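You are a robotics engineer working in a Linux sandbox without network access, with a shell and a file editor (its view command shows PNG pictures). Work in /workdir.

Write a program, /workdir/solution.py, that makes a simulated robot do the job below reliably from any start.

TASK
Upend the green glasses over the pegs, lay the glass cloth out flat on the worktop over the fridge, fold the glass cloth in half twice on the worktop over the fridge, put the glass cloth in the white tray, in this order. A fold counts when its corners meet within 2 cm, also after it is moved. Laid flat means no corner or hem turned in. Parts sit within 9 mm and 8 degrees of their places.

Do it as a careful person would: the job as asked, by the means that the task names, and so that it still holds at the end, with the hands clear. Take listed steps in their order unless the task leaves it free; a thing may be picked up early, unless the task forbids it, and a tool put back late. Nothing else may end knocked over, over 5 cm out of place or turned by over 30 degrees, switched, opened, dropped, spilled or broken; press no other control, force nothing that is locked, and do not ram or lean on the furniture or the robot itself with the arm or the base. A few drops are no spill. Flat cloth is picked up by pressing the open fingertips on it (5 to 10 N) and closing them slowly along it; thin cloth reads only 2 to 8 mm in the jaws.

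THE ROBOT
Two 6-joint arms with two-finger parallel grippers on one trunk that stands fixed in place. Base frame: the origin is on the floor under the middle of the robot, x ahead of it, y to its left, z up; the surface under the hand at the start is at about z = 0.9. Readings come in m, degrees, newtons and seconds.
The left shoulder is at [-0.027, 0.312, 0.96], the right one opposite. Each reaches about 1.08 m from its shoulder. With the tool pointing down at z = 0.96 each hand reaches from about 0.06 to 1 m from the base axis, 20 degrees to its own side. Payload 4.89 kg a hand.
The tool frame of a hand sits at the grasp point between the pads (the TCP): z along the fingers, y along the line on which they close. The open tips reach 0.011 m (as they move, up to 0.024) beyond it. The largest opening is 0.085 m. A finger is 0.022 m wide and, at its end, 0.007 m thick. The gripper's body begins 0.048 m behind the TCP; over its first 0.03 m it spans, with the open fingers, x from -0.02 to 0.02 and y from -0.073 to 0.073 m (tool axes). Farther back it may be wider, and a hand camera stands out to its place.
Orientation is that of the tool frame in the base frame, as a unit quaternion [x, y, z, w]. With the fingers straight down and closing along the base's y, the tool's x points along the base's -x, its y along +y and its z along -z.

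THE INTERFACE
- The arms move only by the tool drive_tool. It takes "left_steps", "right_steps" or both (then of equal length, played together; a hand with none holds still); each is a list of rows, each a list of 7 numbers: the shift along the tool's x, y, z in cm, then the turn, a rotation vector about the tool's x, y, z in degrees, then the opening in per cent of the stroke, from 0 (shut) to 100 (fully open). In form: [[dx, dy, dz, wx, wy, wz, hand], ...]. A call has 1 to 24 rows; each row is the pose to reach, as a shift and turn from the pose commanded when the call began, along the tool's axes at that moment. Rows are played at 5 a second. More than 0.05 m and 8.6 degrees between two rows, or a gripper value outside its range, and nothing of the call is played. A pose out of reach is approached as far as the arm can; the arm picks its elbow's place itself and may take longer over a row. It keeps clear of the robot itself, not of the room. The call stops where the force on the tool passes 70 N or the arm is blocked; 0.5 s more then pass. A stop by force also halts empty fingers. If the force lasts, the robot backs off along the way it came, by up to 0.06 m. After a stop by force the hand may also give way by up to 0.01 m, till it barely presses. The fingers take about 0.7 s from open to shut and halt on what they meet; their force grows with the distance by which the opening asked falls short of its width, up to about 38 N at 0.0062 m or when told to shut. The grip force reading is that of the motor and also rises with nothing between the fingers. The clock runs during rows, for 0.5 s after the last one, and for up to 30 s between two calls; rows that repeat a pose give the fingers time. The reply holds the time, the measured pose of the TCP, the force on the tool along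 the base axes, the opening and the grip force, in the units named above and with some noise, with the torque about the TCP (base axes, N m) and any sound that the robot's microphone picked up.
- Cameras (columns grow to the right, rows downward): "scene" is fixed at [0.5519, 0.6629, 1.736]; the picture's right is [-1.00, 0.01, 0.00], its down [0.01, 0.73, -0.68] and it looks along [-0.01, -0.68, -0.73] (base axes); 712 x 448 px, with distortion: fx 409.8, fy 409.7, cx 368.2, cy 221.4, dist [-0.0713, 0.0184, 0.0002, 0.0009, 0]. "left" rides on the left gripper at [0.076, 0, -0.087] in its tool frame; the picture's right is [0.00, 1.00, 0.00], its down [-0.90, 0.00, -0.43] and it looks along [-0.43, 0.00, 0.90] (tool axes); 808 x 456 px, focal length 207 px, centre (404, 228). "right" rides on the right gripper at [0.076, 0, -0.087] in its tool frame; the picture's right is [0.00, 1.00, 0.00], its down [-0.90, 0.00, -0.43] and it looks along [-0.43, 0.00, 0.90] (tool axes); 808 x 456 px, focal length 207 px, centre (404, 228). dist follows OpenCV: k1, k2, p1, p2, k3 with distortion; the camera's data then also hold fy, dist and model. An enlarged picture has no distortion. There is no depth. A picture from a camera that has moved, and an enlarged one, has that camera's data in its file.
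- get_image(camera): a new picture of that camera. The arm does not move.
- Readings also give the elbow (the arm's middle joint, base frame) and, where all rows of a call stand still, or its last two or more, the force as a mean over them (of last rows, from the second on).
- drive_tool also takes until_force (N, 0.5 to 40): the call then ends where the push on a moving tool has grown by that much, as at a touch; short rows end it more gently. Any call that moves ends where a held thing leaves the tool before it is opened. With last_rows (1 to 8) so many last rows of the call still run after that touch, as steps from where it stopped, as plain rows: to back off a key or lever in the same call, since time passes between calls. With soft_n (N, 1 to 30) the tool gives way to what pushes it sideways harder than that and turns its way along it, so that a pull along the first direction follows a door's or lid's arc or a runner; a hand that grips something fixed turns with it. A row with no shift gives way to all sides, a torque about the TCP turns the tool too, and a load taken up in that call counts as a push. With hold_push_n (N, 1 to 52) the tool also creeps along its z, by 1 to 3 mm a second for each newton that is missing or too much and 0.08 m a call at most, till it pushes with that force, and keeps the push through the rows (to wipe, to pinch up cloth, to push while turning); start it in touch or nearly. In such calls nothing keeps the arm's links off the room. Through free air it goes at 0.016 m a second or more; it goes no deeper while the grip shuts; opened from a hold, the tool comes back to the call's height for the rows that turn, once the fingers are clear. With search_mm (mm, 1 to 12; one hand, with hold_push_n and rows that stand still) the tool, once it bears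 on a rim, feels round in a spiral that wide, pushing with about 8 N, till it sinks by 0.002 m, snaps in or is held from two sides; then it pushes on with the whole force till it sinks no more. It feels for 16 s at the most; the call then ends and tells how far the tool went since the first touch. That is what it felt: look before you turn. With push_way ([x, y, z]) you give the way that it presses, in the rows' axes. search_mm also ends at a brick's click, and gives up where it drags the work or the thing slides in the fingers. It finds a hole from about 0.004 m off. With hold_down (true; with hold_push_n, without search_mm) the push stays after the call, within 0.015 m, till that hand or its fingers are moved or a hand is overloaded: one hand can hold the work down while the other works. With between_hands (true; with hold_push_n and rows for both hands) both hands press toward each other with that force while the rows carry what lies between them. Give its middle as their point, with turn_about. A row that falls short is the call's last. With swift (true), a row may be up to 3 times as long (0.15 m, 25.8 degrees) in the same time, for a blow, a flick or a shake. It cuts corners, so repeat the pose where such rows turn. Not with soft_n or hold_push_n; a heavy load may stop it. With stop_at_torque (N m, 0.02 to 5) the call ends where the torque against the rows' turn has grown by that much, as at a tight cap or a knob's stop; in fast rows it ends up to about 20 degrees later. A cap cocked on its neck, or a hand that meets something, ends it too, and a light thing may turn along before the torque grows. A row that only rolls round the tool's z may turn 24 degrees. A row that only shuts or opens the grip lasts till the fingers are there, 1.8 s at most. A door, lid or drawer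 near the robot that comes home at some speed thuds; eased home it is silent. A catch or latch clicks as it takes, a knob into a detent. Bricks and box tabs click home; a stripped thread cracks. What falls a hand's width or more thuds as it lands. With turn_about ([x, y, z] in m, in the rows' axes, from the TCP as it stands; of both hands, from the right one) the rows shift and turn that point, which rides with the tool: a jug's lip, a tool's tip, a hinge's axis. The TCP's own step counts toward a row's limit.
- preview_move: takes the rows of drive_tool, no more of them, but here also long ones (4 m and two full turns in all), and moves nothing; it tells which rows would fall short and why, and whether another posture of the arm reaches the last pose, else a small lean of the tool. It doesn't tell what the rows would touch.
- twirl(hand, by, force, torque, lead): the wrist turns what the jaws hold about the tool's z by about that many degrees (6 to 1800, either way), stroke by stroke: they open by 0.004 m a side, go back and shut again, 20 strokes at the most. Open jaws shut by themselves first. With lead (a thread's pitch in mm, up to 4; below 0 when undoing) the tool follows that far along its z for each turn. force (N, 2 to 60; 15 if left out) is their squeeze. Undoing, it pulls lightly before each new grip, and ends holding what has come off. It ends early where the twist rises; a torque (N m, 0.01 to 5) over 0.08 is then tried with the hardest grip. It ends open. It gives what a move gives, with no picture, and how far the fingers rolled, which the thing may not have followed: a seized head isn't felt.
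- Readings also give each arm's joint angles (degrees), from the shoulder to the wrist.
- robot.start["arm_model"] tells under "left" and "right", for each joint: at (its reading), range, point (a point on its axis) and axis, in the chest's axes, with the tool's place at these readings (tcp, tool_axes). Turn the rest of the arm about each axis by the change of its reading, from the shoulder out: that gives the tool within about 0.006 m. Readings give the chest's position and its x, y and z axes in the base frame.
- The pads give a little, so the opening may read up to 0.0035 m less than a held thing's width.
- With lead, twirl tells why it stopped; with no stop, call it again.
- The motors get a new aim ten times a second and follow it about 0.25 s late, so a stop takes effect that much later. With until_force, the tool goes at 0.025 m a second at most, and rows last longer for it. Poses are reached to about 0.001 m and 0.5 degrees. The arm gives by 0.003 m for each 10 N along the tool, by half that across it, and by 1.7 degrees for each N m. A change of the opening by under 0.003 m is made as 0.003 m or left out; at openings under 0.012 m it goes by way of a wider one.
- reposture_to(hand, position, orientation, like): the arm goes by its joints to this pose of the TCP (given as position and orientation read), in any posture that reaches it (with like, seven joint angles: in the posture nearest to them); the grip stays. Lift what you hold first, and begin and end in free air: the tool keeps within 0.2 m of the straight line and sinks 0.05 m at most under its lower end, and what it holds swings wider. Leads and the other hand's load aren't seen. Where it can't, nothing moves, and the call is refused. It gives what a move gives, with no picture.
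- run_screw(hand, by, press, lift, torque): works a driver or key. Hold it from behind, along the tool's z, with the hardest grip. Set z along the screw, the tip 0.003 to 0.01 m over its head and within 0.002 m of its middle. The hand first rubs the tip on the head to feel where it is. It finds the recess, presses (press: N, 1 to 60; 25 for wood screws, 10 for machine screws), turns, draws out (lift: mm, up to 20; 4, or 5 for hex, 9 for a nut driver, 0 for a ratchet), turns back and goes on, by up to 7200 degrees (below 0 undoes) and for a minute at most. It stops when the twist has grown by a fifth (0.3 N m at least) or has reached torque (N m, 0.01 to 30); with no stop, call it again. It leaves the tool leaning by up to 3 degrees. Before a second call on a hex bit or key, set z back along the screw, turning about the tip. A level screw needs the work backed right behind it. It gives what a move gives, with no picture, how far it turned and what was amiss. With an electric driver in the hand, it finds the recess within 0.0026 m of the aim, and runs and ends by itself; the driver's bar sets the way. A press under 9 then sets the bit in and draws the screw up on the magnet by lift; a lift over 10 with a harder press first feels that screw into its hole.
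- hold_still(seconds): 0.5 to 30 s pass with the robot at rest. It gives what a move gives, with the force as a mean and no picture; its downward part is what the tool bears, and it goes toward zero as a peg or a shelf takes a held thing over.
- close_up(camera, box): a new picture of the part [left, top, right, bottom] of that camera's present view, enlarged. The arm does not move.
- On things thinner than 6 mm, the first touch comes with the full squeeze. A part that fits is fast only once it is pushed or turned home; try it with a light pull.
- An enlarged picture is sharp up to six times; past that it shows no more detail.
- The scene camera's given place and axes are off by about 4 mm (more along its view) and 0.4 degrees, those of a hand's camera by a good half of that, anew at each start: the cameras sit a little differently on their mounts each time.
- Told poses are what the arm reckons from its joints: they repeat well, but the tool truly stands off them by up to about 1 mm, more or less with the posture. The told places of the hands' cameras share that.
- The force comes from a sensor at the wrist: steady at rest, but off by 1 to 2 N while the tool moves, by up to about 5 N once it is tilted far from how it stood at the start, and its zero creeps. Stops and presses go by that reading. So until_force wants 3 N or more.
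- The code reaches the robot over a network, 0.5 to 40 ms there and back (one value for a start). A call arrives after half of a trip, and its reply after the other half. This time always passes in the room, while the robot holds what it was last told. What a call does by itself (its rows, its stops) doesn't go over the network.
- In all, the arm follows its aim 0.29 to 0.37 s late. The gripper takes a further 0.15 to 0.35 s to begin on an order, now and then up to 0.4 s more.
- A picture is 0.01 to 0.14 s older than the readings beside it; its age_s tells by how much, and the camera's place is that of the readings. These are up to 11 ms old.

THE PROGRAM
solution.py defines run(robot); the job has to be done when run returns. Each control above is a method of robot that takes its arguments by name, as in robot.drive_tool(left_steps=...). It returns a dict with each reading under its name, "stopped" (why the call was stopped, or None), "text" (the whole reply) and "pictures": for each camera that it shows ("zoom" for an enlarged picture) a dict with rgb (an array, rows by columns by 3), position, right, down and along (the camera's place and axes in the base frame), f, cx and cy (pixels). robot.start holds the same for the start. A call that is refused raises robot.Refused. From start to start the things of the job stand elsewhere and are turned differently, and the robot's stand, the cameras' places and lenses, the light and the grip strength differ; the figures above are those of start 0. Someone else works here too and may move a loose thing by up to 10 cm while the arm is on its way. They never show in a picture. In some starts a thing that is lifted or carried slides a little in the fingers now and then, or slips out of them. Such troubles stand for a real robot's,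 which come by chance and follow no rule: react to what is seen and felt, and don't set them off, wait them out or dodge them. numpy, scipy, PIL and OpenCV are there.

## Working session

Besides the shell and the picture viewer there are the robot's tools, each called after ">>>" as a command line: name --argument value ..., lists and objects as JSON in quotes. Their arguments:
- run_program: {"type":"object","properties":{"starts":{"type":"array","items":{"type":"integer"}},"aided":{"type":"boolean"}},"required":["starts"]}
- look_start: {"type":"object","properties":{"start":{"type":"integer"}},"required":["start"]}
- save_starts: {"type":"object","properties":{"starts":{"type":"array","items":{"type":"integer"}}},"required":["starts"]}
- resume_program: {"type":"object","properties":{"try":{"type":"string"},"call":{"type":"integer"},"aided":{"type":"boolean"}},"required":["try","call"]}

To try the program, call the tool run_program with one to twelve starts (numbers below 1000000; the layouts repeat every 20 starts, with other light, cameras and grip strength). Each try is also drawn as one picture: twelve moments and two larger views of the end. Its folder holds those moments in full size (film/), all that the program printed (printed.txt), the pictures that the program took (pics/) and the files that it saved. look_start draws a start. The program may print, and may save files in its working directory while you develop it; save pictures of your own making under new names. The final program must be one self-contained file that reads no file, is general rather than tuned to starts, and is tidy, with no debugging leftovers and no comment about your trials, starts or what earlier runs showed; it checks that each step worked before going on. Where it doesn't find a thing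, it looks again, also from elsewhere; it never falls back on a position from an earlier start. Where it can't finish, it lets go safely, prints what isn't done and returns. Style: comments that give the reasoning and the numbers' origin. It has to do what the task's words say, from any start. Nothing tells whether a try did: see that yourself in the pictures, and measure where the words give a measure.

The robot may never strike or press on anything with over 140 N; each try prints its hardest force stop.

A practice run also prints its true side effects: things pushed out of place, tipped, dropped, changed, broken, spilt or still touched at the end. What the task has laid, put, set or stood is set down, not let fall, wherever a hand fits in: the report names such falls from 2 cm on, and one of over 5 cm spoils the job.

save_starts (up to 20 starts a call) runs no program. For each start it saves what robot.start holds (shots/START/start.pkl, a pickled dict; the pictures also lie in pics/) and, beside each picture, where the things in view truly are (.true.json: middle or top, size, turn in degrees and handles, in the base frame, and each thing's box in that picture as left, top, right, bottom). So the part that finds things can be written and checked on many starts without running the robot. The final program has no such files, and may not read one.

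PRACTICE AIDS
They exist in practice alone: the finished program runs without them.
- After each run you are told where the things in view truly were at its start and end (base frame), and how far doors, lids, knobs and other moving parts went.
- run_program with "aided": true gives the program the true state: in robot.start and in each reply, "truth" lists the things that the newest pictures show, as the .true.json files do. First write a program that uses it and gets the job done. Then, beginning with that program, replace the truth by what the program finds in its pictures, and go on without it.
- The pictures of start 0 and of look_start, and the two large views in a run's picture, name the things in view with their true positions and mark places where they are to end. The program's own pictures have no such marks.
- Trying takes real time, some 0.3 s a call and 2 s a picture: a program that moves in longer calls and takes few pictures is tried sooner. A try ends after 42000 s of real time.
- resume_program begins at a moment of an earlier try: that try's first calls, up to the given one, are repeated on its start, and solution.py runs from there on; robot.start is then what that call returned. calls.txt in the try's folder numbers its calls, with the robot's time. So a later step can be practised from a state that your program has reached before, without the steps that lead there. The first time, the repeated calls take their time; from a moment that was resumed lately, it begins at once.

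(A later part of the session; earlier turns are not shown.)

```bash
cd /workdir && cat src/c_sight.py
```

```text
class Map:
    """A level patch of the room as a raster: rows run along x, columns along y."""

    def __init__(self, xs, ys, cell=0.001):
        self.origin, self.cell = np.array([xs[0], ys[0]], float), cell
        self.xy = np.stack(np.meshgrid(np.arange(*xs, cell), np.arange(*ys, cell), indexing="ij"), -1)

    @classmethod
    def around(cls, xy, half, cell=0.001):
        return cls((xy[0] - half, xy[0] + half), (xy[1] - half, xy[1] + half), cell)

    def places(self, cells):
        return self.origin + self.cell * np.asarray(cells, float)

    def disc(self, radius):
        size = 2 * round(radius / self.cell) + 1
        return cv2.getStructuringElement(cv2.MORPH_ELLIPSE, (size, size))


# The wood's grain reads up to 0.3 in paleness, the cloth in the shade 0.55.
CLOTH_LIKE = 0.44
SAMPLES = Map((FRONT_EDGE + 0.02, 0.98), (-0.56, 0.38), 0.005).xy


def against_wood(picture):
    """How much yellower and how much redder than the bare worktop each pixel is, whatever the light's colour."""
    yellow, red = [picture.sample(tone, SAMPLES, TABLE) for tone in picture.tones[1:]]
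    # The wood is the reddest large surface; the cloth may cover more than half of what is seen.
    wood = red >= np.nanpercentile(red, 65) if np.isfinite(red).any() else np.ones(red.shape, bool)
    return picture.tones[1] - np.median(yellow[wood]), picture.tones[2] - np.median(red[wood])


def paleness(picture):
    """0 on the wood and about 1 on the cloth and the tray, which are 0.25 less yellow."""
    return against_wood(picture)[0] / -0.25


def clothness(picture):
    """Paleness without the lamps' sheen, which adds white to the wood's yellow where the cloth covers it up."""
    pale, light = paleness(picture), np.exp(2.2 * picture.tones[0])
    seen = picture.sample(pale, SAMPLES, TABLE)
    white = np.median(seen[seen > 0.75]) if (seen > 0.75).any() else 1.0
    yellow = (light * (1 - np.exp(2.2 * 0.25 * (pale - white)))).astype(np.float32)
    # The sheen is up to 0.1 rad across; round it the wood shows how much yellow the light gives there.
    window = np.ones((int(0.2 * picture.K[0, 0]) | 1,) * 2, np.uint8)
    wood = np.maximum(cv2.dilate(cv2.GaussianBlur(yellow, (0, 0), 3), window), 0.3 * light)
    return np.where(yellow > 0.55 * wood, 0, pale)


def greenness(picture):
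    """0 on the wood, the cloth and the wall; 1 where green glass adds 0.2 of yellow over red."""
    yellow, red = against_wood(picture)
    return (yellow - red) / 0.2


class Box:
    """Where a box-shaped thing stands. `size` is its length, its width and the levels of its top and its foot."""

    def __init__(self, size, x, y, yaw):
        self.size, self.middle, self.yaw = size, np.array([x, y], float), yaw
        self.axes = np.array([heading(yaw)[:2], heading(yaw + 90)[:2]])

    def covers(self, xy, margin):
        return (np.abs((xy - self.middle) @ self.axes.T) < np.array(self.size[:2]) / 2 + margin).all(-1)

    def peg(self, index):
        return self.middle + PEG_STEPS[index] * self.axes[0]

    def contrast(self, views):
        """The mean step across its outline in the views (picture, image that is 1 on the thing), side by side."""
        steps = []
        for axis, sign in itertools.product((0, 1), (1, -1)):
            out, half = sign * self.axes[axis], self.size[axis] / 2
            along = self.size[1 - axis] * self.axes[1 - axis]
            edge = self.middle + half * out + np.linspace(-0.42, 0.42, 24)[:, None] * along
            probes = edge + np.array([-0.005, -0.003, -0.001, 0.001, 0.003, 0.005])[:, None, None] * out
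            for picture, image in views:
                faces_camera = (picture.p[:2] - self.middle) @ out > half
                seen = picture.sample(image, probes, self.size[3 if faces_camera else 2])
                steps.append(np.nan_to_num(seen[:3].mean(0) - seen[3:].mean(0)).mean())
        return float(np.mean(steps))


def find_box(views, size, area, yaws, known):
    """The box whose outline stands out best. One that is `known` stays unless another place fits clearly better."""
    with np.errstate(invalid="ignore"):
        layers = np.array([picture.sample(image, area.xy, size[2]) for picture, image in views])
        plan = np.nan_to_num(np.nansum(layers - 0.5, 0) / np.isfinite(layers).sum(0)).astype(np.float32)
    patch, options = Map.around((0, 0), 0.2, area.cell).xy + area.cell / 2, []
    for yaw in yaws:
        inner, outline, outer = [Box(size, 0, 0, yaw).covers(patch, margin) for margin in (-0.016, 0, 0.016)]
        fit = cv2.filter2D(plan, -1, (2.0 * outline - inner - outer).astype(np.float32), borderType=cv2.BORDER_CONSTANT)
        options.append((fit.max(), *area.places(np.unravel_index(fit.argmax(), fit.shape)), yaw))
    start = np.array(max(options)[1:])
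    best = optimize.minimize(lambda place: -Box(size, *place).contrast(views), start, method="Nelder-Mead",
                             options={"initial_simplex": start + np.eye(4, 3) * (0.004, 0.004, 1.5), "maxfev": 120})
    found, contrast = Box(size, *best.x), -best.fun
    if known and (contrast < max(0.2, 2 * known.contrast(views)) or norm(found.middle - known.middle) < 0.012):
        return known
    return found if contrast > 0.1 else None


def find_board(pictures, known=None):
    """The peg board is 0.09 yellower than the worktop; what lies behind glass tells nothing."""
    views = []
    for picture in pictures:
        yellow, red = against_wood(picture)
        views.append((picture, np.where(red < -0.1, np.nan, np.clip(yellow / 0.09, 0, 1))))
    return find_box(views, BOARD, Map((0.55, 1.06), (-0.6, 0.15), 0.004), range(-130, -49, 4), known)


def find_tray(pictures, known=None):
    views = [(picture, np.clip(paleness(picture), 0, 1)) for picture in pictures]
    return find_box(views, TRAY, Map((FRONT_EDGE, 0.85), (SIDE_WALL, -0.15), 0.004), range(-32, 33, 4), known)


def rims(picture, area):
    """How well a glass's rim fits at each place: a thin dark ring, 0.14 m over the worktop."""
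    dark = np.minimum(cv2.morphologyEx(picture.tones[0], cv2.MORPH_BLACKHAT, np.ones((7, 7), np.uint8)) / 0.12, 1)
    dark = np.nan_to_num(picture.sample(dark, area.xy, TABLE + GLASS_HEIGHT))
    # The camera's place is only known to a few millimetres, which makes the ring up to 1 mm larger or smaller.
    radii = RIM_RADIUS + np.arange(-0.0015, 0.0016, 0.0005)
    on = [ring_mean(dark, radius - 0.0007, radius + 0.0007) for radius in radii]
    return np.max(on, 0) - (ring_mean(dark, 0.016, 0.0195) + ring_mean(dark, 0.027, 0.03)) / 2


def ring_mean(plan, inner, outer):
    """The mean over a ring round each place of a millimetre raster."""
    radius = np.hypot(*np.mgrid[-30:31, -30:31]) / 1000
    ring = ((radius >= inner) & (radius < outer)).astype(np.float32)
    return cv2.filter2D(plan, -1, ring / ring.sum(), borderType=cv2.BORDER_CONSTANT)


def find_glasses(pictures, board):
    """Where glasses stand off the board: rims with green inside."""
    area, found = Map((0.4, 0.9), (SIDE_WALL, 0.15)), []
    for picture in pictures:
        fit = rims(picture, area)
        green = np.nan_to_num(picture.sample(np.clip(greenness(picture), 0, 2), area.xy, TABLE + GLASS_HEIGHT))
        peaks = (fit > 0.5) & (fit == ndimage.maximum_filter(fit, 31))
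        for cell in np.argwhere(peaks & (ring_mean(green, 0, RIM_RADIUS) > 0.4)):
            if not board.covers(area.places(cell), 0.012):
                found.append((fit[tuple(cell)], area.places(cell)))
    glasses = []
    for fit, xy in sorted(found, key=lambda item: -item[0]):
        if all(norm(xy - other) > 2 * GLASS_RADIUS - 0.004 for other in glasses):
            glasses.append(xy)
    return glasses


def find_lying(pictures, posts):
    """The middle of a glass that lies on its side, and the heading of its foot; None if there is none.

    It is what all pictures show green at the level of its axis, apart from the upright glasses in `posts`.
    """
    area, level = Map((FRONT_EDGE, BACK_WALL), (SIDE_WALL, 0.4), 0.002), TABLE + GLASS_RADIUS
    upright = [at(post, z) for post in posts for z in np.arange(TABLE, post[2], 0.01)]
    for picture in pictures:
        picture.hide(upright, [GLASS_RADIUS + 0.004] * len(upright))
    green = np.fmin.reduce([picture.sample(greenness(picture), area.xy, level) for picture in pictures]) > 0.8
    green = cv2.morphologyEx(green.astype(np.uint8), cv2.MORPH_CLOSE, area.disc(0.008))
    outline = outline_of(cv2.morphologyEx(green, cv2.MORPH_OPEN, area.disc(0.012)), area)
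    if outline is None:
        return None
    middle, size, angle = cv2.minAreaRect(outline.astype(np.float32))
    print("   lying", mm(middle), mm(size))  # dev
    if not (0.11 < max(size) < 0.21 and min(size) < 0.08):
        return None
    # The thick foot makes that end the darker one.
    angle += 90 * (size[1] > size[0])
    end = Map((0.048, 0.068), (-0.016, 0.017), 0.002).xy @ spin(Z, angle)[:2, :2].T
    lighter = 0.0
    for picture in pictures:
        ahead, behind = [picture.sample(picture.tones[0], middle + sign * end, level) for sign in (1, -1)]
        lighter += np.nan_to_num(ahead - behind).mean()
    print("   lighter", round(lighter / len(pictures), 2))  # dev
    return np.array(middle), wrapped(angle + 180 * (lighter > 0))


def seen_bare(pictures, peg):
    """Whether the pictures show this peg, and none of them shows green glass over it."""
    greens = [picture.sample(greenness(picture), peg + 0.01 * RING[None], level)
              for picture in pictures for level in (BOARD_TOP + 0.03, PEG_TOP - 0.01)]
    in_sight = sum(np.isfinite(green).all() for green in greens) >= 2
    return in_sight and not any((green > 1).mean() > 0.3 for green in greens)


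def find_rim(picture, xy):
    """The middle of a rim within 12 mm of this place, or None."""
    area = Map.around(xy, 0.045)
    fit = np.where(np.linalg.norm(area.xy - xy, axis=-1) < 0.012, rims(picture, area), 0)
    return area.places(np.unravel_index(fit.argmax(), fit.shape)) if fit.max() > 0.38 else None


def outline_of(mask, area):
    """The outline of a mask's largest patch, anticlockwise from above, in metres."""
    contours = cv2.findContours(mask.astype(np.uint8), cv2.RETR_EXTERNAL, cv2.CHAIN_APPROX_NONE)[0]
    if not contours:
        return None
    points = area.places(max(contours, key=cv2.contourArea)[:, 0, ::-1])
    return points if cv2.contourArea(points.astype(np.float32), True) > 0 else points[::-1]


def line_through(points):
    along_x, along_y, x, y = cv2.fitLine(points.astype(np.float32), cv2.DIST_L1, 0, 1e-4, 1e-3).ravel()
    return np.array([x, y], float), np.array([along_x, along_y], float)


def cross(a, b):
    return a[..., 0] * b[..., 1] - a[..., 1] * b[..., 0]


class Corner:
    """A corner's tip and the heading into it; its first edge lies clockwise of the second, by `angle`.

    `free` is how far both edges run straight, which tells how much of it lies open.
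    """

    def __init__(self, tip_xy, inward, angle=90.0, long_first=None, free=0.0, match=0.0):
        self.p, self.heading, self.angle = np.array(tip_xy[:2], float), inward, angle
        self.long_first, self.free, self.match, self.inward = long_first, free, match, heading(inward)[:2]

    def edge(self, first):
        return self.heading + (-0.5 if first else 0.5) * self.angle

    def length(self, first):
        return CLOTH_LENGTH if self.long_first == first else CLOTH_WIDTH

    def leads_to(self, place, first):
        """The odds that this edge of an open corner ends at a spur there, going by its bearing and its distance."""
        if not self.match:
            return 0.0
        inside = wrapped(bearing(place - self.p) - self.edge(first)) * (1 if first else -1)
        share = norm(place - self.p) / self.length(first)
        return float(-25 < inside < 15 and share < 1.04) * min(2.5 * share - 1.2, 1.0)

    def moved(self, tip_xy):
        return Corner(tip_xy, self.heading, self.angle, self.long_first, self.free, self.match)


INSIDE_CORNER = np.arange(0.006, 0.05, 0.001)


def lines_match(red, first):
    """How well a corner's patch correlates with red lines across its rows, 40 mm apart from `first` on.

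    The outline may miss the red hem, which shifts them by up to 9 mm and slants them a little.
    """
    def match(shift, slope):
        off = (INSIDE_CORNER[:, None] + slope * (INSIDE_CORNER - 0.025) - first - shift + 0.02) % 0.04 - 0.02
        lines = np.exp(-0.5 * (off / 0.002) ** 2)
        return unit(lines - lines.mean()).ravel() @ unit(red - red.mean()).ravel()

    return max(itertools.starmap(match, itertools.product(np.arange(-0.009, 0.0055, 0.001), (-0.1, 0, 0.1))))


def true_corner(outline, index, pictures):
    """The cloth's own corner at this point of its outline, or None where folds make the bend.

    The red lines are 40 mm apart. One runs along each long edge, and the first cross line lies 20 mm
    from the short edge: so the lines tell an own corner, and which of its edges is the long one.
    """
    point, reach = outline[index], np.arange(7, 36)
    lines = [line_through(outline[(index + s * reach) % len(outline)]) for s in (1, -1)]
    u, v = [way * np.sign(way @ (on - point)) for on, way in lines]
    angle = math.degrees(math.atan2(cross(u, v), u @ v))
    if not 62 < angle < 118:
        return None
    meet = lines[0][0] + u * cross(lines[1][0] - lines[0][0], v) / cross(u, v)
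    if norm(meet - point) > 0.011:
        return None
    patch = meet + INSIDE_CORNER[:, None, None] * u + INSIDE_CORNER[None, :, None] * v
    for picture in sorted(pictures, key=lambda picture: norm(picture.p[:2] - point)):
        red = picture.sample(picture.tones[2], patch, TABLE + 0.002)
        if np.isnan(red).any():
            continue
        # Open corners match by 0.8 or more; folds seldom reach 0.7.
        first, second = [(lines_match(rows, 0.02) + lines_match(rows.T, 0.04)) / math.sqrt(2) for rows in (red, red.T)]
        if max(first, second) > 0.7:
            edges = [outline[(index + s * np.arange(7, 90)) % len(outline)] - meet for s in (1, -1)]
            free = min((edge @ way)[np.cumsum(np.abs(cross(edge, way)) > 0.007) == 0].max(initial=0)
                       for edge, way in zip(edges, (u, v)))
            return Corner((meet + point) / 2, bearing(u + v), angle, bool(first > second), free, max(first, second))
    return None


class Sheet:
    """The cloth as it lies: its outline, the box round it, and those of its own corners that lie open."""

    def __init__(self, outline, pictures):
        self.outline, self.pictures = outline, pictures
        self.area = cv2.contourArea(outline.astype(np.float32))
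        self.share = self.area / (CLOTH_LENGTH * CLOTH_WIDTH)
        middle, _, angle = cv2.minAreaRect(outline.astype(np.float32))
        self.middle, self.yaw = np.array(middle, float), (angle + 45) % 90 - 45
        # Anticlockwise: near left, near right, far right, far left.
        self.ends = [Corner(outline[np.argmin(outline @ heading(inward)[:2])], inward)
                     for inward in self.yaw - 45 + 90 * np.arange(4)]
        self.sides = np.array([norm(self.ends[(i + 1) % 4].p - self.ends[i].p) for i in range(4)])
        self.width, self.depth = self.sides[0::2].mean(), self.sides[1::2].mean()
        self.overhangs = (outline[:, 0] < FRONT_EDGE + 0.0105).sum() > 40
        ahead, behind = np.roll(outline, -18, 0) - outline, np.roll(outline, 18, 0) - outline
        bend = np.arctan2(cross(ahead, behind), (ahead * behind).sum(1)) % (2 * math.pi)
        sharp = np.flatnonzero((bend < math.radians(130)) & (bend == ndimage.minimum_filter1d(bend, 41, mode="wrap")))
        self.corners = []
        for corner in filter(None, (true_corner(outline, i, pictures) for i in sharp)):
            if all(norm(corner.p - known.p) > 0.02 for known in self.corners):
                self.corners.append(corner)

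    def near_ends(self):
        return {side: end.p for side, end in zip(SIDES, self.ends)}

    def red_line(self, about):
        """How far behind the near hem the red line runs that is about this far from it; the pattern is off centre."""
        forward, picture = heading(self.yaw)[:2], self.pictures[0]
        ahead, aside = (self.outline - self.ends[0].p) @ forward, cross(forward, self.outline - self.middle)
        hem = self.outline[(ahead < 0.015) & (np.abs(aside) < self.width / 2 - 0.025)]
        if not len(hem):
            return about
        behind = about + np.arange(-0.012, 0.012, 0.0005)
        red = picture.sample(picture.tones[2], hem[:, None] + behind[:, None] * forward, TABLE + 0.003)
        return reddest(behind, red) or about

    def spurs(self):
        """Where the outline juts out, the farthest from the middle first: these are often bunched-up corners."""
        ahead, behind = np.roll(self.outline, -50, 0), np.roll(self.outline, 50, 0)
        inward = (ahead + behind) / 2 - self.outline
        jut = np.linalg.norm(inward, axis=1) * np.sign(cross(ahead - self.outline, behind - self.outline))
        jut = ndimage.gaussian_filter1d(jut, 2, mode="wrap")
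        peaks = np.flatnonzero((jut > 0.018) & (jut == ndimage.maximum_filter1d(jut, 81, mode="wrap")))
        spurs = [Corner(self.outline[i], bearing(inward[i]), 0.0, free=jut[i]) for i in peaks]
        return sorted(spurs, key=lambda spur: -norm(spur.p - self.middle))

    def far_hold(self):
        """The farthest place on it, within reach, where open fingers (0.1 m across) both bear on it, or nearly."""
        mask = np.zeros(WORKTOP.xy.shape[:2], np.uint8)
        cells = np.round((self.outline - WORKTOP.origin) / WORKTOP.cell).astype(np.int32)
        cv2.fillPoly(mask, [cells[:, ::-1].copy()], 1)
        depth = ndimage.distance_transform_edt(mask) * WORKTOP.cell
        merit = np.minimum(depth, 0.06) + 0.05 * (depth - np.abs(WORKTOP.xy[..., 0] - 0.66))
        return WORKTOP.places(np.unravel_index(merit.argmax(), merit.shape))

    def slant(self):
        """By how much the far hem lies to the left of where it would be in a rectangle."""
        near, far = self.ends[0].p + self.ends[1].p, self.ends[2].p + self.ends[3].p
        return (far - near) / 2 @ unit(self.ends[0].p - self.ends[1].p + self.ends[3].p - self.ends[2].p)

    def curl(self, pictures):
        """How much higher than the far corners a near one stands, from a left and a right picture.

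        The two cameras are about as far apart as they are high, so a raised tip seems shifted by its height.
        """
        shifts = []
        for end in self.ends:
            area = Map.around(end.p + 0.02 * end.inward, 0.07)
            outlines = [pale_outline([picture], area, np.zeros(area.xy.shape[:2], bool)) for picture in pictures]
            left, right = [end.p if seen is None else seen[np.argmin(seen @ end.inward)] for seen in outlines]
            shifts.append(right[1] - left[1])
        print("   curl", mm(shifts))  # dev
        return max(shifts[:2]) - np.mean(shifts[2:])

    def is_folded(self, layers):
        """It has the size of a half or a quarter: the outline shows no layer that stands out by more than 2 cm."""
        size = np.array([CLOTH_WIDTH / 2, 2 * CLOTH_LENGTH / layers])
        off = np.sort(self.sides) - np.repeat(size, 2) + 0.005
        return np.abs(off).max() < 0.022 and 0.9 < self.area / size.prod() < 1.08

    def is_flat(self, ironings):
        """All four corners lie open, and no hem is turned in: the outline keeps to their straight joins.

        The cameras make a flat cloth 0.92 to 0.97 of its area and up to 25 mm short; the more often it has
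        been ironed without change, the likelier the fault is theirs, or a kink's that stands up.
        """
        corners = np.array([end.p for end in self.ends], np.float32)
        dents = [cv2.pointPolygonTest(corners, tuple(map(float, point)), True) for point in self.outline[::5]]
        print("   dent", round(1000 * max(dents)), round(1000 * min(dents)))  # dev
        # 3 mm behind its tip a corner is up to 18 mm across; a turned-in tip leaves it blunter.
        blunt = max(np.ptp(cross(self.outline[(self.outline - end.p) @ end.inward < 0.003], end.inward))
                    for end in self.ends)
        print("   blunt", round(1000 * blunt))  # dev
        doubt = min(ironings, 7)
        full = np.sort(self.sides) > np.repeat([CLOTH_WIDTH, CLOTH_LENGTH], 2) - 0.027 - 0.001 * doubt
        # A tip that only curls up hides its red lines, but stays sharp.
        open_corners = len(self.corners) + (blunt < 0.014 or doubt > 5)
        return (open_corners >= 4 and self.share > 0.928 - 0.003 * doubt and full.all()
                and max(dents) < 0.02 and (blunt < 0.02 or doubt == 7)
                and (corners > (0.325, -0.235)).all() and (corners < (0.815, 0.355)).all())


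def pale_outline(pictures, area, without):
    """The largest pale patch in the first picture; the others fill its blind spots and rule out the lamp's glare."""
    views = [picture.sample(clothness(picture), area.xy, TABLE + 0.002) for picture in pictures]
    pale, possible = views[0], ~without & (area.xy[..., 0] > FRONT_EDGE + 0.009)
    for view in views[1:]:
        possible &= cv2.dilate((~(view < CLOTH_LIKE)).astype(np.uint8), area.disc(0.004)) > 0
        pale = np.where(np.isnan(pale), view, pale)
    mask = cv2.morphologyEx(((pale > CLOTH_LIKE) & possible).astype(np.uint8), cv2.MORPH_CLOSE, area.disc(0.002))
    outline = outline_of(cv2.morphologyEx(mask, cv2.MORPH_OPEN, area.disc(0.002)), area)
    return outline if outline is not None and len(outline) > 100 else None


def cloth_in(tray, picture):
    """The folded cloth's red lines fill the tray's floor, and nothing pale lies on the wood round the rim."""
    area = Map.around(tray.middle, 0.19)
    red = np.nan_to_num(picture.sample(picture.tones[2], area.xy, TABLE + 0.014))
    lines = (cv2.morphologyEx(red, cv2.MORPH_TOPHAT, area.disc(0.006)) > 0.06).astype(np.uint8)
    # The lines are 40 mm apart, so that no place on the cloth is more than 20 mm from one.
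    covered = cv2.morphologyEx(lines, cv2.MORPH_CLOSE, area.disc(0.03))[tray.covers(area.xy, -0.025)].mean()
    wood = (area.xy > (FRONT_EDGE + 0.025, tray.middle[1] - 0.05)).all(-1)
    around = wood & tray.covers(area.xy, 0.04) & ~tray.covers(area.xy, 0.012)
    outside = (picture.sample(clothness(picture), area.xy, TRAY_TOP)[around] > CLOTH_LIKE).mean()
    print("   in tray", round(covered, 2), round(outside, 3))  # dev
    return covered > 0.6 and outside < 0.05


def steepest_rise(places, lines):
    """Where the rows of `lines` rise most steeply, and by how much in 3 mm, going by the median of what is seen."""
    profile = np.ma.median(np.ma.masked_invalid(lines), 0).filled(np.nan)
    slope = np.nan_to_num(ndimage.gaussian_filter1d(profile, 2, order=1, mode="nearest"))
    return float(places[slope.argmax()]), 6 * slope.max()


def reddest(places, lines):
    """Where the rows of `lines` cross a red line, or None."""
    profile = np.ma.masked_invalid(lines).mean(0).filled(0)
    profile = ndimage.gaussian_filter1d(profile - np.median(profile), 3)
    return float(places[profile.argmax()]) if profile.max() > 0.03 else None


def find_overhang(picture, corner, outward, line):
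    """Where a corner that juts over the worktop's edge would lie if it did not droop, and the camera's error along x.

    The worktop's edge is at a known place, which gives that error. The hem itself is hard to tell from the
    floor, so it is reckoned from the red line that runs `line` behind it. None if the edges are not seen.
    """
    xs, outs = FRONT_EDGE + np.arange(-0.03, 0.08, 0.0005), np.arange(-0.07, 0.07, 0.0005)
    places = np.stack(np.meshgrid(xs, corner[1] + outward * outs, indexing="ij"), -1)
    yellow = picture.sample(picture.tones[1], places, TABLE)
    red = picture.sample(picture.tones[2], places, TABLE + 0.003)
    # The side hem is sought right behind the edge, or farther in where a lamp's sheen bleaches the wood.
    rises = [steepest_rise(outs, yellow[np.abs(xs - FRONT_EDGE - behind) < 0.008])
             for behind in (0.016, 0.034, 0.052, 0.07)]
    side, border = max(rises, key=lambda rise: min(rise[1], 0.12))
    edge, wood = steepest_rise(xs, yellow[:, outs > min(side + 0.012, 0.06)].T)
    print("   over", round(wood, 2), round(border, 2), round(1000 * side))  # dev
    if min(wood, border) < 0.05 or abs(edge - FRONT_EDGE) > 0.012 or abs(side) > 0.045:
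        return None
    hem, error = corner[0], edge - FRONT_EDGE
    if line:
        near = np.abs(xs - error - hem - line) < 0.019
        seen = reddest(xs[near], red[near][:, np.abs(outs - side + 0.026) < 0.012].T)
        hem = seen - error - line if seen else hem
    return np.array([hem, corner[1] + outward * side]), error
```

```bash
cd /workdir && ls runs/062_start139/pics | head -120 | tr '\n' ' '; sed -n 120,175p runs/062_start139/calls.txt | tr '\n' ';'; cat t_cn.py
```

```text
000_left.json 000_left.png 000_right.json 000_right.png 000_scene.json 000_scene.png 004_zoom.json 004_zoom.png 006_zoom.json 006_zoom.png 009_right.json 009_right.png 011_right.json 011_right.png 028_zoom.json 028_zoom.png 031_zoom.json 031_zoom.png 033_zoom.json 033_zoom.png 035_zoom.json 035_zoom.png 038_right.json 038_right.png 040_right.json 040_right.png 063_right.json 063_right.png 065_right.json 065_right.png 073_zoom.json 073_zoom.png 075_zoom.json 075_zoom.png 078_zoom.json 078_zoom.png 080_zoom.json 080_zoom.png 082_right.json 082_right.png 085_right.json 085_right.png 106_right.json 106_right.png 109_right.json 109_right.png 116_zoom.json 116_zoom.png 119_zoom.json 119_zoom.png 121_zoom.json 121_zoom.png 123_zoom.json 123_zoom.png 125_right.json 125_right.png 128_right.json 128_right.png 148_right.json 148_right.png 150_right.json 150_right.png 157_zoom.json 157_zoom.png 159_zoom.json 159_zoom.png 161_zoom.json 161_zoom.png 164_zoom.json 164_zoom.png 167_right.json 167_right.png 181_zoom.json 181_zoom.png 183_zoom.json 183_zoom.png 186_zoom.json 186_zoom.png 188_zoom.json 188_zoom.png 192_left.json 192_left.png 202_zoom.json 202_zoom.png 204_zoom.json 204_zoom.png 207_zoom.json 207_zoom.png 209_zoom.json 209_zoom.png 213_left.json 213_left.png 223_zoom.json 223_zoom.png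 225_zoom.json 225_zoom.png 227_zoom.json 227_zoom.png 229_zoom.json 229_zoom.png 234_left.json 234_left.png 244_zoom.json 244_zoom.png 246_zoom.json 246_zoom.png 248_zoom.json 248_zoom.png 250_zoom.json 250_zoom.png 254_left.json 254_left.png 264_zoom.json 264_zoom.png 266_zoom.json 266_zoom.png 268_zoom.json 268_zoom.png 271_zoom.json 271_zoom.png 120 223.3 s drive_tool;121 223.3 s get_image;122 229.1 s drive_tool;123 231.6 s drive_tool;124 233.3 s drive_tool;125 235.0 s drive_tool;126 236.9 s drive_tool;127 236.9 s close_up;128 239.2 s drive_tool;129 239.2 s close_up;130 241.8 s drive_tool;131 241.9 s close_up;132 244.3 s drive_tool;133 244.4 s close_up;134 249.1 s drive_tool;135 254.2 s drive_tool;136 254.2 s get_image;137 255.4 s drive_tool;138 259.6 s drive_tool;139 262.3 s drive_tool;140 266.8 s drive_tool;141 270.7 s drive_tool;142 275.1 s drive_tool;143 276.7 s drive_tool;144 279.0 s drive_tool;145 281.3 s drive_tool;146 284.8 s drive_tool;147 286.2 s drive_tool;148 286.3 s close_up;149 288.6 s drive_tool;150 288.6 s close_up;151 291.3 s drive_tool;152 291.3 s close_up;153 293.6 s drive_tool;154 293.6 s close_up;155 298.0 s drive_tool;156 303.5 s drive_tool;157 304.6 s drive_tool;158 304.6 s get_image;159 305.7 s hold_still;160 307.0 s drive_tool;161 308.1 s drive_tool;162 309.1 s drive_tool;163 310.8 s drive_tool;164 316.3 s drive_tool;165 317.6 s drive_tool;166 320.0 s drive_tool;167 320.1 s close_up;168 322.4 s drive_tool;169 322.4 s close_up;170 324.9 s drive_tool;171 324.9 s close_up;172 327.2 s drive_tool;173 327.2 s close_up;174 330.5 s drive_tool;175 335.9 s drive_tool;# pictures of a run by call number
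from t_c1 import *
def by_call(d):
    F=[f for f in sorted(glob.glob(d+'/pics/*.png'),key=lambda f:int(f.split('/')[-1].split('_')[0])) if not f.split('/')[-1].startswith('000_')]
    T=[(n,t) for n,t,name in calls(d) if name in('close_up','get_image')]
    assert len(F)==len(T),(len(F),len(T))
    return [(n,t,f) for (n,t),f in zip(T,F)]
def surveys_of(d):
    P=by_call(d); out=[]
    for (n,t,f),(m,u,g) in zip(P,P[1:]):
        if m==n+1 and 'zoom' in f and 'zoom' in g:
            a=json.load(open(f[:-4]+'.json'))['position']; b=json.load(open(g[:-4]+'.json'))['position']
            if a[2]>1.3 and b[2]>1.29 and abs(a[1]-.21)<.02: out.append((n,t,[f,g]))
    return out
def top(fs,k=400):
    a,b=pair(fs); im=np.hstack([plan(b,.27,.8,-.3,0,k=k),plan(a,.27,.8,0,.4,k=k)])
    return np.clip(im*(150/np.percentile(im,95)*1.35),0,255).astype(np.uint8)
def grid(ims,w=1400):
    n=max(1,w//ims[0].shape[1]); ims=ims+[ims[0]*0]*(-len(ims)%n)
    return np.vstack([np.hstack(ims[i:i+n]) for i in range(0,len(ims),n)])
if __name__=='__main__':
    ims=[]
    for s in eval(sys.argv[2]):
        d=glob.glob(f'runs/{int(sys.argv[1]):03d}_start{s}')[0]
        for i,(n,t,fs) in enumerate(surveys_of(d)):
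            if i not in eval(sys.argv[3]): continue
            im=top(fs); S=sheet_of(fs,s); cv2.putText(im,f"{s} c{n} {t:.0f}s",(3,14),0,.5,(0,255,255),1); ims.append(im)
            if S: sys.stderr.write(f"{s} c{n} {t:.0f} {S.share:.3f} {np.round(S.sides*1000)} n{len(S.corners)} slant {S.slant()*1000:.0f}\n")
    cv2.imwrite('v/a.png',grid(ims))
```

```bash
cd /workdir && python - <<'E'
import cv2,numpy as np
d='runs/062_start139/pics/'
ims=[cv2.imread(d+f) for f in ('167_right.png','192_left.png','213_left.png')]
z=[cv2.resize(cv2.imread(d+f),(808,456)) for f in ('181_zoom.png',)]
cv2.imwrite('v/a.png',np.vstack([np.hstack(ims[:2]),np.hstack([ims[2],z[0]])]))
E
```

```text
(no output)
```

View /workdir/v/a.png

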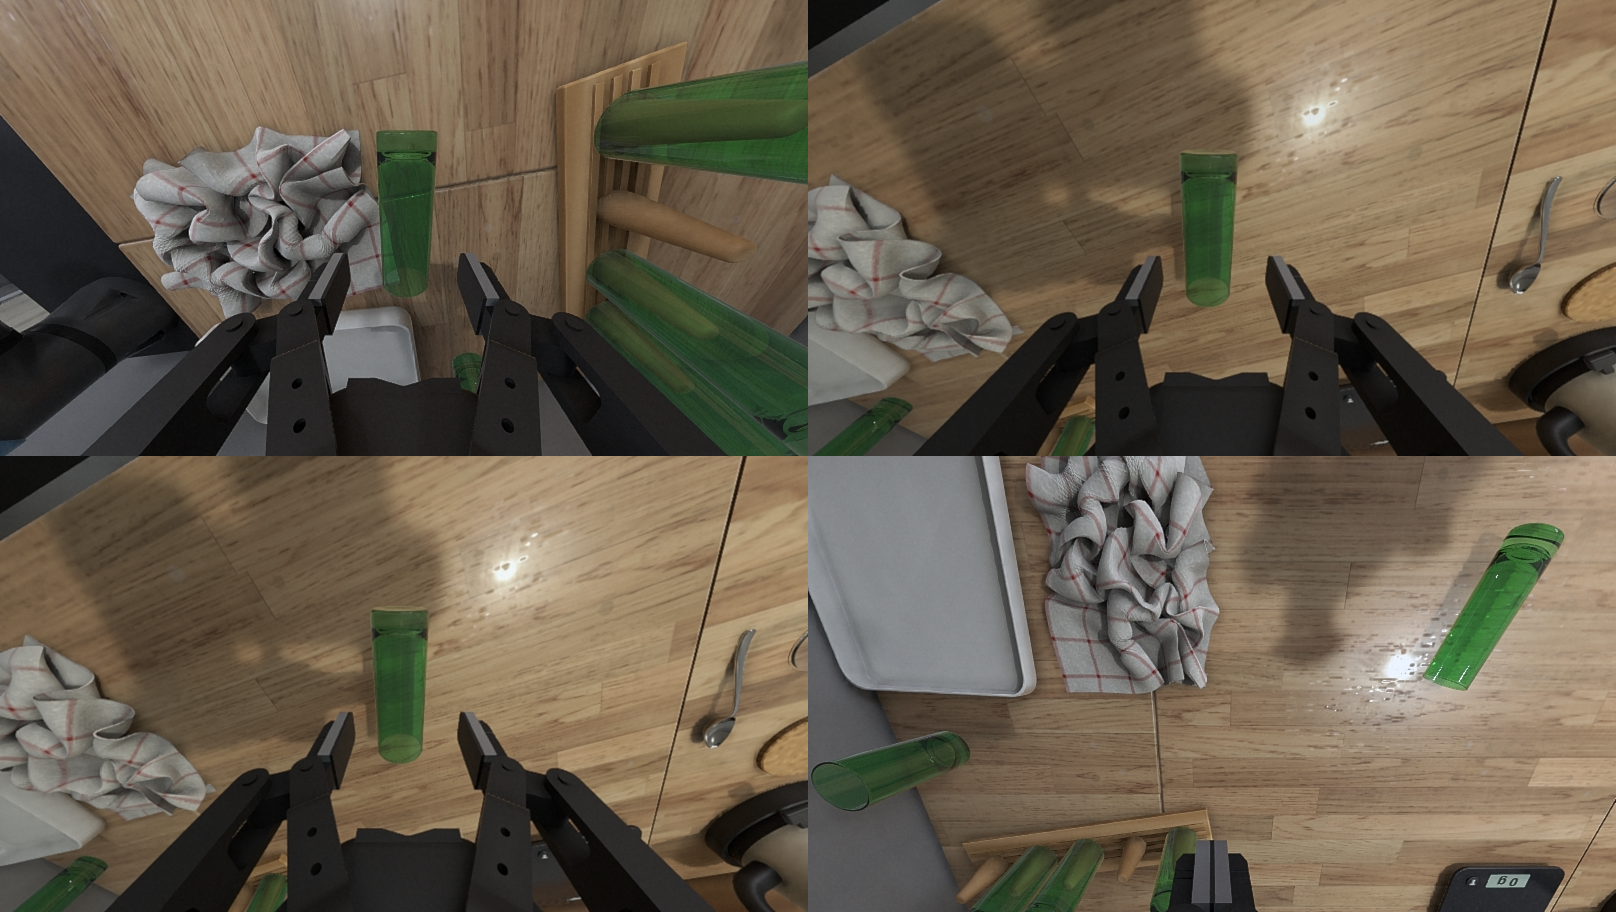

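```bash
cd /workdir && cat t_c1.py | head -40; cat src/a_core.py
```

```text
# dataset of corner candidates from all surveys of the flat stage
from tools import *
import re,os
ns['print']=lambda *a:None; ns['mm']=lambda p:''
def calls(d): return [(int(l.split()[0]),float(l.split()[1]),l.split()[3]) for l in open(d+'/calls.txt') if l[0].isdigit()]
def survey_list(d):
    F=[f for f in sorted(glob.glob(d+'/pics/*.png'),key=lambda f:int(f.split('/')[-1].split('_')[0])) if not f.split('/')[-1].startswith('000_')]
    T=[t for n,t,name in calls(d) if name in('close_up','get_image')]
    FT=list(zip(F,T[len(T)-len(F):])) if len(T)>=len(F) else []
    out=[]
    for l in open(d+'/log.txt'):
        m=re.match(r'(\d+) survey L.* T ([\d.]+) (\(.*?\)) (\(.*?\)) (\(.*?\)) (\(.*?\))',l)
        if not m: continue
        t=int(m.group(1)); C=np.array([eval(m.group(i)) for i in (3,4,5,6)])/1000
        fs=[f for f,tt in FT if t-1.2<=tt<=t+.6 and 'zoom' in f][:2]
        if len(fs)==2: out.append((t,float(m.group(2)),C,fs))
    return out
def pair(fs):
    ps=[load(f) for f in fs]
    hands=[Pose(p.p-down()@np.array([.076,0,-.087]),down()) for p in ps]; balls=hand_balls(0)
    for p in ps:
        for h in hands: p.hide(h.p+balls[:,:3]@h.R.T,balls[:,3]+.006)
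    return ps
def sheet_of(fs,s):
    ps=pair(fs); t=truth(s)['tray']; tr=Box(TRAY,*t['centre'][:2],t.get('turn',t.get('yaw')))
    o=pale_outline(ps,WORKTOP,tr.covers(WORKTOP.xy,.035))
    return None if o is None else Sheet(o,ps)
if __name__=='__main__':
    D=[]
    for d in sorted(glob.glob('runs/0[3-6]*_start*')):
        r=int(d[5:8]); s=int(d.split('start')[1])
        if r<39 or not os.path.exists(d+'/log.txt'): continue
        for t,op,C,fs in survey_list(d):
            if op>.93 or op<.12: continue
            if max(norm(C[0]-C[3]),norm(C[1]-C[2]))<.04: continue
            p=load(fs[0])
            if abs(p.p[1]-.21)>.02 or p.K[0,0]>400: continue
            D.append((d,s,t,op,C,fs))
    pickle.dump(D,open('v/surveys.pkl','wb')); print(len(D))
"""Upend the glasses over the pegs; lay the cloth flat, fold it twice and put it in the tray.

Everything is found in the hand cameras' pictures. Lengths are in metres, angles in degrees, places in the base frame.
"""
import contextlib
import functools
import itertools
import math

import cv2
import numpy as np
from scipy import ndimage, optimize
from scipy.spatial.transform import Rotation

SIDES = ("left", "right")
X, Y, Z = np.eye(3)
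STROKE = 0.085
RING = np.array([(math.cos(a), math.sin(a)) for a in np.radians(np.arange(0, 360, 10))])


class Trouble(Exception):
    """A step that did not work."""


def unit(v):
    v = np.asarray(v, float)
    return v / (np.linalg.norm(v) + 1e-12)


def norm(v):
    return float(np.linalg.norm(v))


def at(xy, z):
    return np.array([xy[0], xy[1], z], float)


def heading(degrees):
    return np.array([math.cos(math.radians(degrees)), math.sin(math.radians(degrees)), 0.0])


def bearing(v):
    return math.degrees(math.atan2(v[1], v[0]))


def wrapped(degrees):
    return (degrees + 180) % 360 - 180


def spin(axis, degrees):
    return Rotation.from_rotvec(unit(axis) * math.radians(degrees)).as_matrix()


def down(yaw=0.0, lean=0.0):
    """Tool axes with the fingers down, their tips leaning by `lean` toward the heading `yaw`.

    The jaws close level and across that heading; the camera is on the side away from it.
    """
    return spin(Z, yaw) @ spin(Y, -lean) @ np.diag([-1.0, 1.0, -1.0])


def turned(R, v):
    return np.einsum("...ij,...j->...i", R, v)


class Pose:
    """A place p and axes R (columns x, y, z), or a stack of them."""

    def __init__(self, p, R):
        self.p, self.R = np.array(p, float), np.array(R, float)

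    def __matmul__(self, other):
        return Pose(self.p + turned(self.R, other.p), self.R @ other.R)

    def __getitem__(self, index):
        return Pose(self.p[index], self.R[index])

    def shifted(self, by):
        return Pose(self.p + by, self.R)

    def back(self, by):
        return Pose(self.p - by * self.R[..., 2], self.R)

    def turn_to(self, other):
        return Rotation.from_matrix(np.swapaxes(self.R, -1, -2) @ other.R).as_rotvec()

    def toward(self, other, share):
        turn = Rotation.from_rotvec(self.turn_to(other) * share).as_matrix()
        return Pose(self.p + share * (other.p - self.p), self.R @ turn)


def stack(poses):
    return Pose([pose.p for pose in poses], [pose.R for pose in poses])


def tip(opening):
    """How far the fingertips reach beyond the TCP: they swing on 57 mm links, 11 mm open, 24 mm shut."""
    return math.sqrt(0.057 ** 2 - (opening / 2 - 0.0055) ** 2) - 0.0324


def fingertips_at(place, R, opening=0.0):
    """The pose of the TCP that puts the middle between the fingertips there."""
    return Pose(place - tip(opening) * R[:, 2], R)


def hand_balls(opening):
    """Balls (x, y, z, radius; tool axes) that cover a hand, after its outline in the other hand's camera."""
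    end, half = tip(opening), opening / 2
    balls = [(0, 0, z, 0.042) for z in (-0.125, -0.16, -0.2, -0.24, -0.27)]          # body and wrist
    balls += [(0.083, 0, -0.1, 0.022), (0.055, 0, -0.113, 0.012)]                     # camera on its stalk
    for s in (-1, 1):
        balls += [(x, s * (half + 0.0065), end - z, 0.0075) for x in (-0.0045, 0.0045)
                  for z in (0.006, 0.016, 0.026, 0.036)]                              # finger
        balls += [(x, s * (half + 0.003), end - 0.046, 0.01) for x in (-0.01, 0.01)]  # inner link
        knuckle, root = np.array([0, s * (half + 0.02), end - 0.05]), np.array([0, s * 0.06, end - 0.093])
        balls += [(*(knuckle + t * (root - knuckle)), 0.014) for t in (0, 0.33, 0.67, 1)]
        balls += [(0, s * 0.015, -0.068, 0.024), (0, s * 0.02, -0.09, 0.025)]         # palm
        balls += [(-0.043, s * 0.006, -0.097, 0.019)]                                 # box at the back
    return np.array(balls)


class Arm:
    """Kinematics of one arm, from the model that the robot tells; all of it works on stacks."""

    def __init__(self, model, chest):
        self.used = [i for i, axis in enumerate(model["axis"]) if norm(axis) > 0.5]
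        self.zero = np.radians(model["at"])[self.used]
        self.limits = np.radians(model["range"])[self.used]
        self.axes = np.array([unit(chest.R @ model["axis"][i]) for i in self.used])
        self.points = np.array([chest.p + chest.R @ model["point"][i] for i in self.used])
        tool_axes = Rotation.from_matrix(np.array(model["tool_axes"]).T).as_matrix()
        self.tool = chest @ Pose(model["tcp"], tool_axes)

    def forward(self, q):
        """The tool's pose, and each joint's point and axis, at the joint angles q (n by 6)."""
        link = Pose(np.zeros((len(q), 3)), np.tile(np.eye(3), (len(q), 1, 1)))
        points, axes = [], []
        for point, axis, angle in zip(self.points, self.axes, (q - self.zero).T):
            points.append(link.p + link.R @ point)
            axes.append(link.R @ axis)
            R = link.R @ Rotation.from_rotvec(angle[:, None] * axis).as_matrix()
            link = Pose(points[-1] - R @ point, R)
        return link @ self.tool, np.stack(points, 1), np.stack(axes, 1)

    def solve(self, pose, q):
        """Joint angles for the poses, by Newton's method from the nearby angles q, and which are sound.

        Sound means reached, 8 degrees inside the joints' ranges, and 15 degrees off the straight
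        elbow and the straight wrist, where the arm would have to whip round.
        """
        for _ in range(12):
            tool, points, axes = self.forward(q)
            error = np.c_[pose.p - tool.p, turned(tool.R, tool.turn_to(pose))]
            reached = np.abs(error).max(1) < 5e-4
            if reached.all():
                break
            Jt = np.concatenate([np.cross(axes, tool.p[:, None] - points), axes], 2)
            step = turned(Jt, np.linalg.solve(np.swapaxes(Jt, 1, 2) @ Jt + 1e-5 * np.eye(6), error[..., None])[..., 0])
            q = q + step * np.minimum(1.0, 0.4 / (np.abs(step).max(1, keepdims=True) + 1e-9))
        inside = np.minimum(q - self.limits[:, 0], self.limits[:, 1] - q).min(1) > math.radians(8)
        bent = (q[:, 2] > math.radians(15)) & (np.abs(np.sin(q[:, 4])) > math.sin(math.radians(15)))
        return q, reached & inside & bent

    def balls(self, q, opening):
        """Middles (n by m by 3) and radii of balls that cover the hand, the wrist and the forearm."""
        tool, points, _ = self.forward(q)
        hand = hand_balls(opening)
        elbow, wrist, side_wrist = points[:, 2], points[:, 3], points[:, 4]
        arm = [elbow + t * (wrist - elbow) for t in (0, 0.33, 0.67, 1)] + [(wrist + side_wrist) / 2, side_wrist]
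        middles = tool.p[:, None] + np.einsum("nij,mj->nmi", tool.R, hand[:, :3])
        return np.concatenate([middles, np.stack(arm, 1)], 1), np.r_[hand[:, 3], 0.075, 0.05, 0.05, 0.06, 0.055, 0.06]

    def trace(self, legs, q, opening, steps=6):
        """Follow straight legs from the angles q: whether each way is sound, its end angles and its balls."""
        count = len(legs[-1].p)
        q = np.tile(q, (count, 1)) if q.ndim == 1 else q
        here, sound, swept = self.forward(q)[0], np.ones(count, bool), []
        for goal in legs:
            for share in np.arange(1, steps + 1) / steps:
                q, good = self.solve(here.toward(goal, share), q)
                sound &= good
                swept.append(self.balls(q, opening))
            here = goal
        return sound, q, (np.concatenate([m for m, _ in swept], 1), np.concatenate([r for _, r in swept]))


class Picture:
    """A picture with its camera, which takes places in the room to pixels."""

    def __init__(self, data):
        self.rgb = np.ascontiguousarray(data["rgb"])
        self.p = np.array(data["position"], float)
        self.R = np.array([unit(data[k]) for k in ("right", "down", "along")]).T
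        self.K = np.array([[data["f"], 0, data["cx"]], [0, data.get("fy", data["f"]), data["cy"]], [0, 0, 1.0]])
        self.dist = np.array(data.get("dist", np.zeros(5)), float)
        self.hidden = np.zeros(self.rgb.shape[:2], bool)

    def tones(self):
        """Brightness, yellowness and redness as logarithms, so that shadows leave the last two alone."""
        red, green, blue = np.log(cv2.GaussianBlur(self.rgb.astype(np.float32), (0, 0), 0.8) + 4).transpose(2, 0, 1)
        return green, green - blue, red - green

    def hide(self, middles, radii):
        """Mark what lies behind these balls."""
        mask = self.hidden.astype(np.uint8)
        for middle, radius in zip(middles, radii):
            ray = middle - self.p
            side = unit(np.cross(ray, self.R[:, 0]))
            rim = middle + radius * (RING[:, :1] * side + RING[:, 1:] * unit(np.cross(ray, side)))
            if ((rim - self.p) @ self.R[:, 2]).min() > 0.005:
                cv2.fillConvexPoly(mask, np.round(self.pixels(rim)).astype(np.int32), 1)
        self.hidden = mask > 0

    def pixels(self, points):
        c = (np.asarray(points, float) - self.p) @ self.R
        depth = np.maximum(c[..., 2], 1e-3)
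        x, y = c[..., 0] / depth, c[..., 1] / depth
        if self.dist.any():
            k1, k2, p1, p2, k3 = self.dist[:5]
            r2 = np.minimum(x * x + y * y, 2.0)
            k = 1 + r2 * (k1 + r2 * (k2 + r2 * k3))
            x, y = x * k + 2 * p1 * x * y + p2 * (r2 + 2 * x * x), y * k + p1 * (r2 + 2 * y * y) + 2 * p2 * x * y
        return np.stack([x * self.K[0, 0] + self.K[0, 2], y * self.K[1, 1] + self.K[1, 2]], -1)

    def sample(self, image, xy, z):
        """A picture-sized image at a raster of places on the level z; NaN where they are not seen."""
        pixels = self.pixels(np.concatenate([xy, np.full(xy.shape[:2] + (1,), z)], -1)).astype(np.float32)
        image = np.where(self.hidden, np.nan, image).astype(np.float32)
        return cv2.remap(image, pixels[..., 0], pixels[..., 1], cv2.INTER_LINEAR, borderValue=np.nan)


class Body:
    """The robot's controls in terms of poses in the base frame."""

    def __init__(self, robot):
        self.robot = robot
        self.last = robot.start
        chest = Pose(robot.start["chest position"], np.array(robot.start["chest axes"]).T)
        self.arms = {s: Arm(robot.start["arm_model"][s], chest) for s in SIDES}
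        self.aim = {s: self.pose(s) for s in SIDES}
        self.opening = {s: min(STROKE, self.width(s)) for s in SIDES}

    def pose(self, side):
        return Pose(self.last[side + "_position"], Rotation.from_quat(self.last[side + "_orientation"]).as_matrix())

    def fingertips(self, side):
        return self.pose(side).back(-tip(min(STROKE, self.width(side)))).p

    def joints(self, side):
        return np.radians(self.last[side + "_joint angles"])[self.arms[side].used]

    def width(self, side):
        return self.last[side + "_width"]

    def force(self, side):
        return np.array(self.last[side + "_contact_force"])

    def note(self, reply):
        self.last = {**self.last, **reply}
        return reply

    def rows(self, side, track):
        origin = self.aim[side]
        return [[*map(float, 100 * origin.R.T @ (pose.p - origin.p)), *map(float, np.degrees(origin.turn_to(pose))),
                 float(np.clip(100 * opening / STROKE, 0, 100))] for pose, opening in track]

    def play(self, tracks, **options):
        """Play rows of (pose, opening) for one or both hands; tells why it stopped, or None."""
        count = max(len(t) for t in tracks.values())
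        for first in range(0, count, 24):
            rows, ends = {}, {}
            for side, track in tracks.items():
                part = [track[min(i, len(track) - 1)] for i in range(first, min(first + 24, count))]
                rows[side + "_steps"], ends[side] = self.rows(side, part), part[-1]
            try:
                stopped = self.note(self.robot.drive_tool(**rows, **options))["stopped"]
            except self.robot.Refused as refusal:
                return "refused: %s" % refusal
            for side, (pose, opening) in ends.items():
                now = self.pose(side)
                # A loaded arm gives by a few millimetres; more than this means that it fell short.
                short = norm(now.p - pose.p) > 0.012 or norm(now.turn_to(pose)) > math.radians(4)
                if short and not options:
                    stopped = stopped or "the %s hand fell short" % side
                self.opening[side] = opening
                self.aim[side] = now if stopped or options else pose
            if stopped:
                return stopped
        return None

    def tracks(self, ways, step=0.04, turn=7.5, settle=1):
        """Rows along straight legs through the given poses, the hands keeping pace leg by leg."""
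        tracks = {s: [] for s in ways}
        here = {s: self.aim[s] for s in ways}
        for leg in range(max(len(w) for w in ways.values())):
            goal = {s: w[min(leg, len(w) - 1)] for s, w in ways.items()}
            n = max(max(norm(goal[s].p - here[s].p) / step, math.degrees(norm(here[s].turn_to(goal[s]))) / turn)
                    for s in ways)
            n = max(1, math.ceil(n))
            for s in ways:
                tracks[s] += [(here[s].toward(goal[s], (i + 1) / n), self.opening[s]) for i in range(n)]
            here = goal
        return {s: t + t[-1:] * settle for s, t in tracks.items()}

    def go(self, step=0.04, turn=7.5, **ways):
        """A move that has to run to its end. It goes on if a hand drops something: the caller checks its hold."""
        tracks = self.tracks({s: w if isinstance(w, list) else [w] for s, w in ways.items()}, step, turn)
        for _ in range(3):
            stopped = self.play(tracks)
            if not stopped:
                return
            if "left the tool" not in stopped:
                break
            off = [[norm(pose.p - self.aim[s].p) + 0.3 * norm(pose.turn_to(self.aim[s])) for pose, _ in track]
                   for s, track in tracks.items()]
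            tracks = {s: track[np.sum(off, 0).argmin():] for s, track in tracks.items()}
        raise Trouble(stopped)

    def in_reach(self, ways, opening):
        """The robot's own verdict on these ways; it also knows how near it lets its arms come to each other."""
        rows = {side + "_steps": self.rows(side, [(pose, opening) for pose in way]) for side, way in ways.items()}
        try:
            return "every row is in reach" in self.robot.preview_move(**rows)["text"]
        except self.robot.Refused:
            return False

    def room(self, ways, opening, posts):
        """The least gap between the arms, and from them to the walls and posts, on these ways; -1 if out of reach."""
        count, swept = max(map(len, ways.values())), []
        for side in SIDES:
            way = ways.get(side, [self.aim[side]])
            legs = [stack([way[min(i, len(way) - 1)]]) for i in range(count)]
            sound, _, (middles, radii) = self.arms[side].trace(legs, self.joints(side), opening, steps=4)
            if not sound[0]:
                return -1.0
            swept.append((middles.reshape(4 * count, -1, 3), radii.reshape(4 * count, -1)))
        (left, left_radii), (right, right_radii) = swept
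        apart = np.linalg.norm(left[:, :, None] - right[:, None], axis=-1)
        between = apart - left_radii[..., None] - right_radii[:, None]
        return min([between.min()] + [wall_gap(balls).min() for balls in swept]
                   + [post_gap(balls, np.array(post), post[2]).min() for balls in swept for post in posts])

    def jaws(self, rows=3, **openings):
        return self.play({s: [(self.aim[s], w)] * rows for s, w in openings.items()})

    def look(self, side, box=None):
        """A picture from a hand's camera, enlarged if a box is given, with the hands masked out."""
        if box is None:
            data = self.note(self.robot.get_image(camera=side))["pictures"][side]
        else:
            data = self.note(self.robot.close_up(camera=side, box=[int(v) for v in box]))["pictures"]["zoom"]
        picture = Picture(data)
        for hand_side in SIDES:
            hand, balls = self.pose(hand_side), hand_balls(min(STROKE, self.width(hand_side)))
            picture.hide(hand.p + balls[:, :3] @ hand.R.T, balls[:, 3] + 0.006)
        return picture

    def look_at(self, side, xy):
        """A picture enlarged four times round a place on the worktop."""
        whole = self.look(side)
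        half = np.array(whole.rgb.shape[1::-1]) / 8
        middle = np.clip(whole.pixels(at(xy, TABLE)), half, 7 * half)
        return self.look(side, [*(middle - half), *(middle + half)])
```

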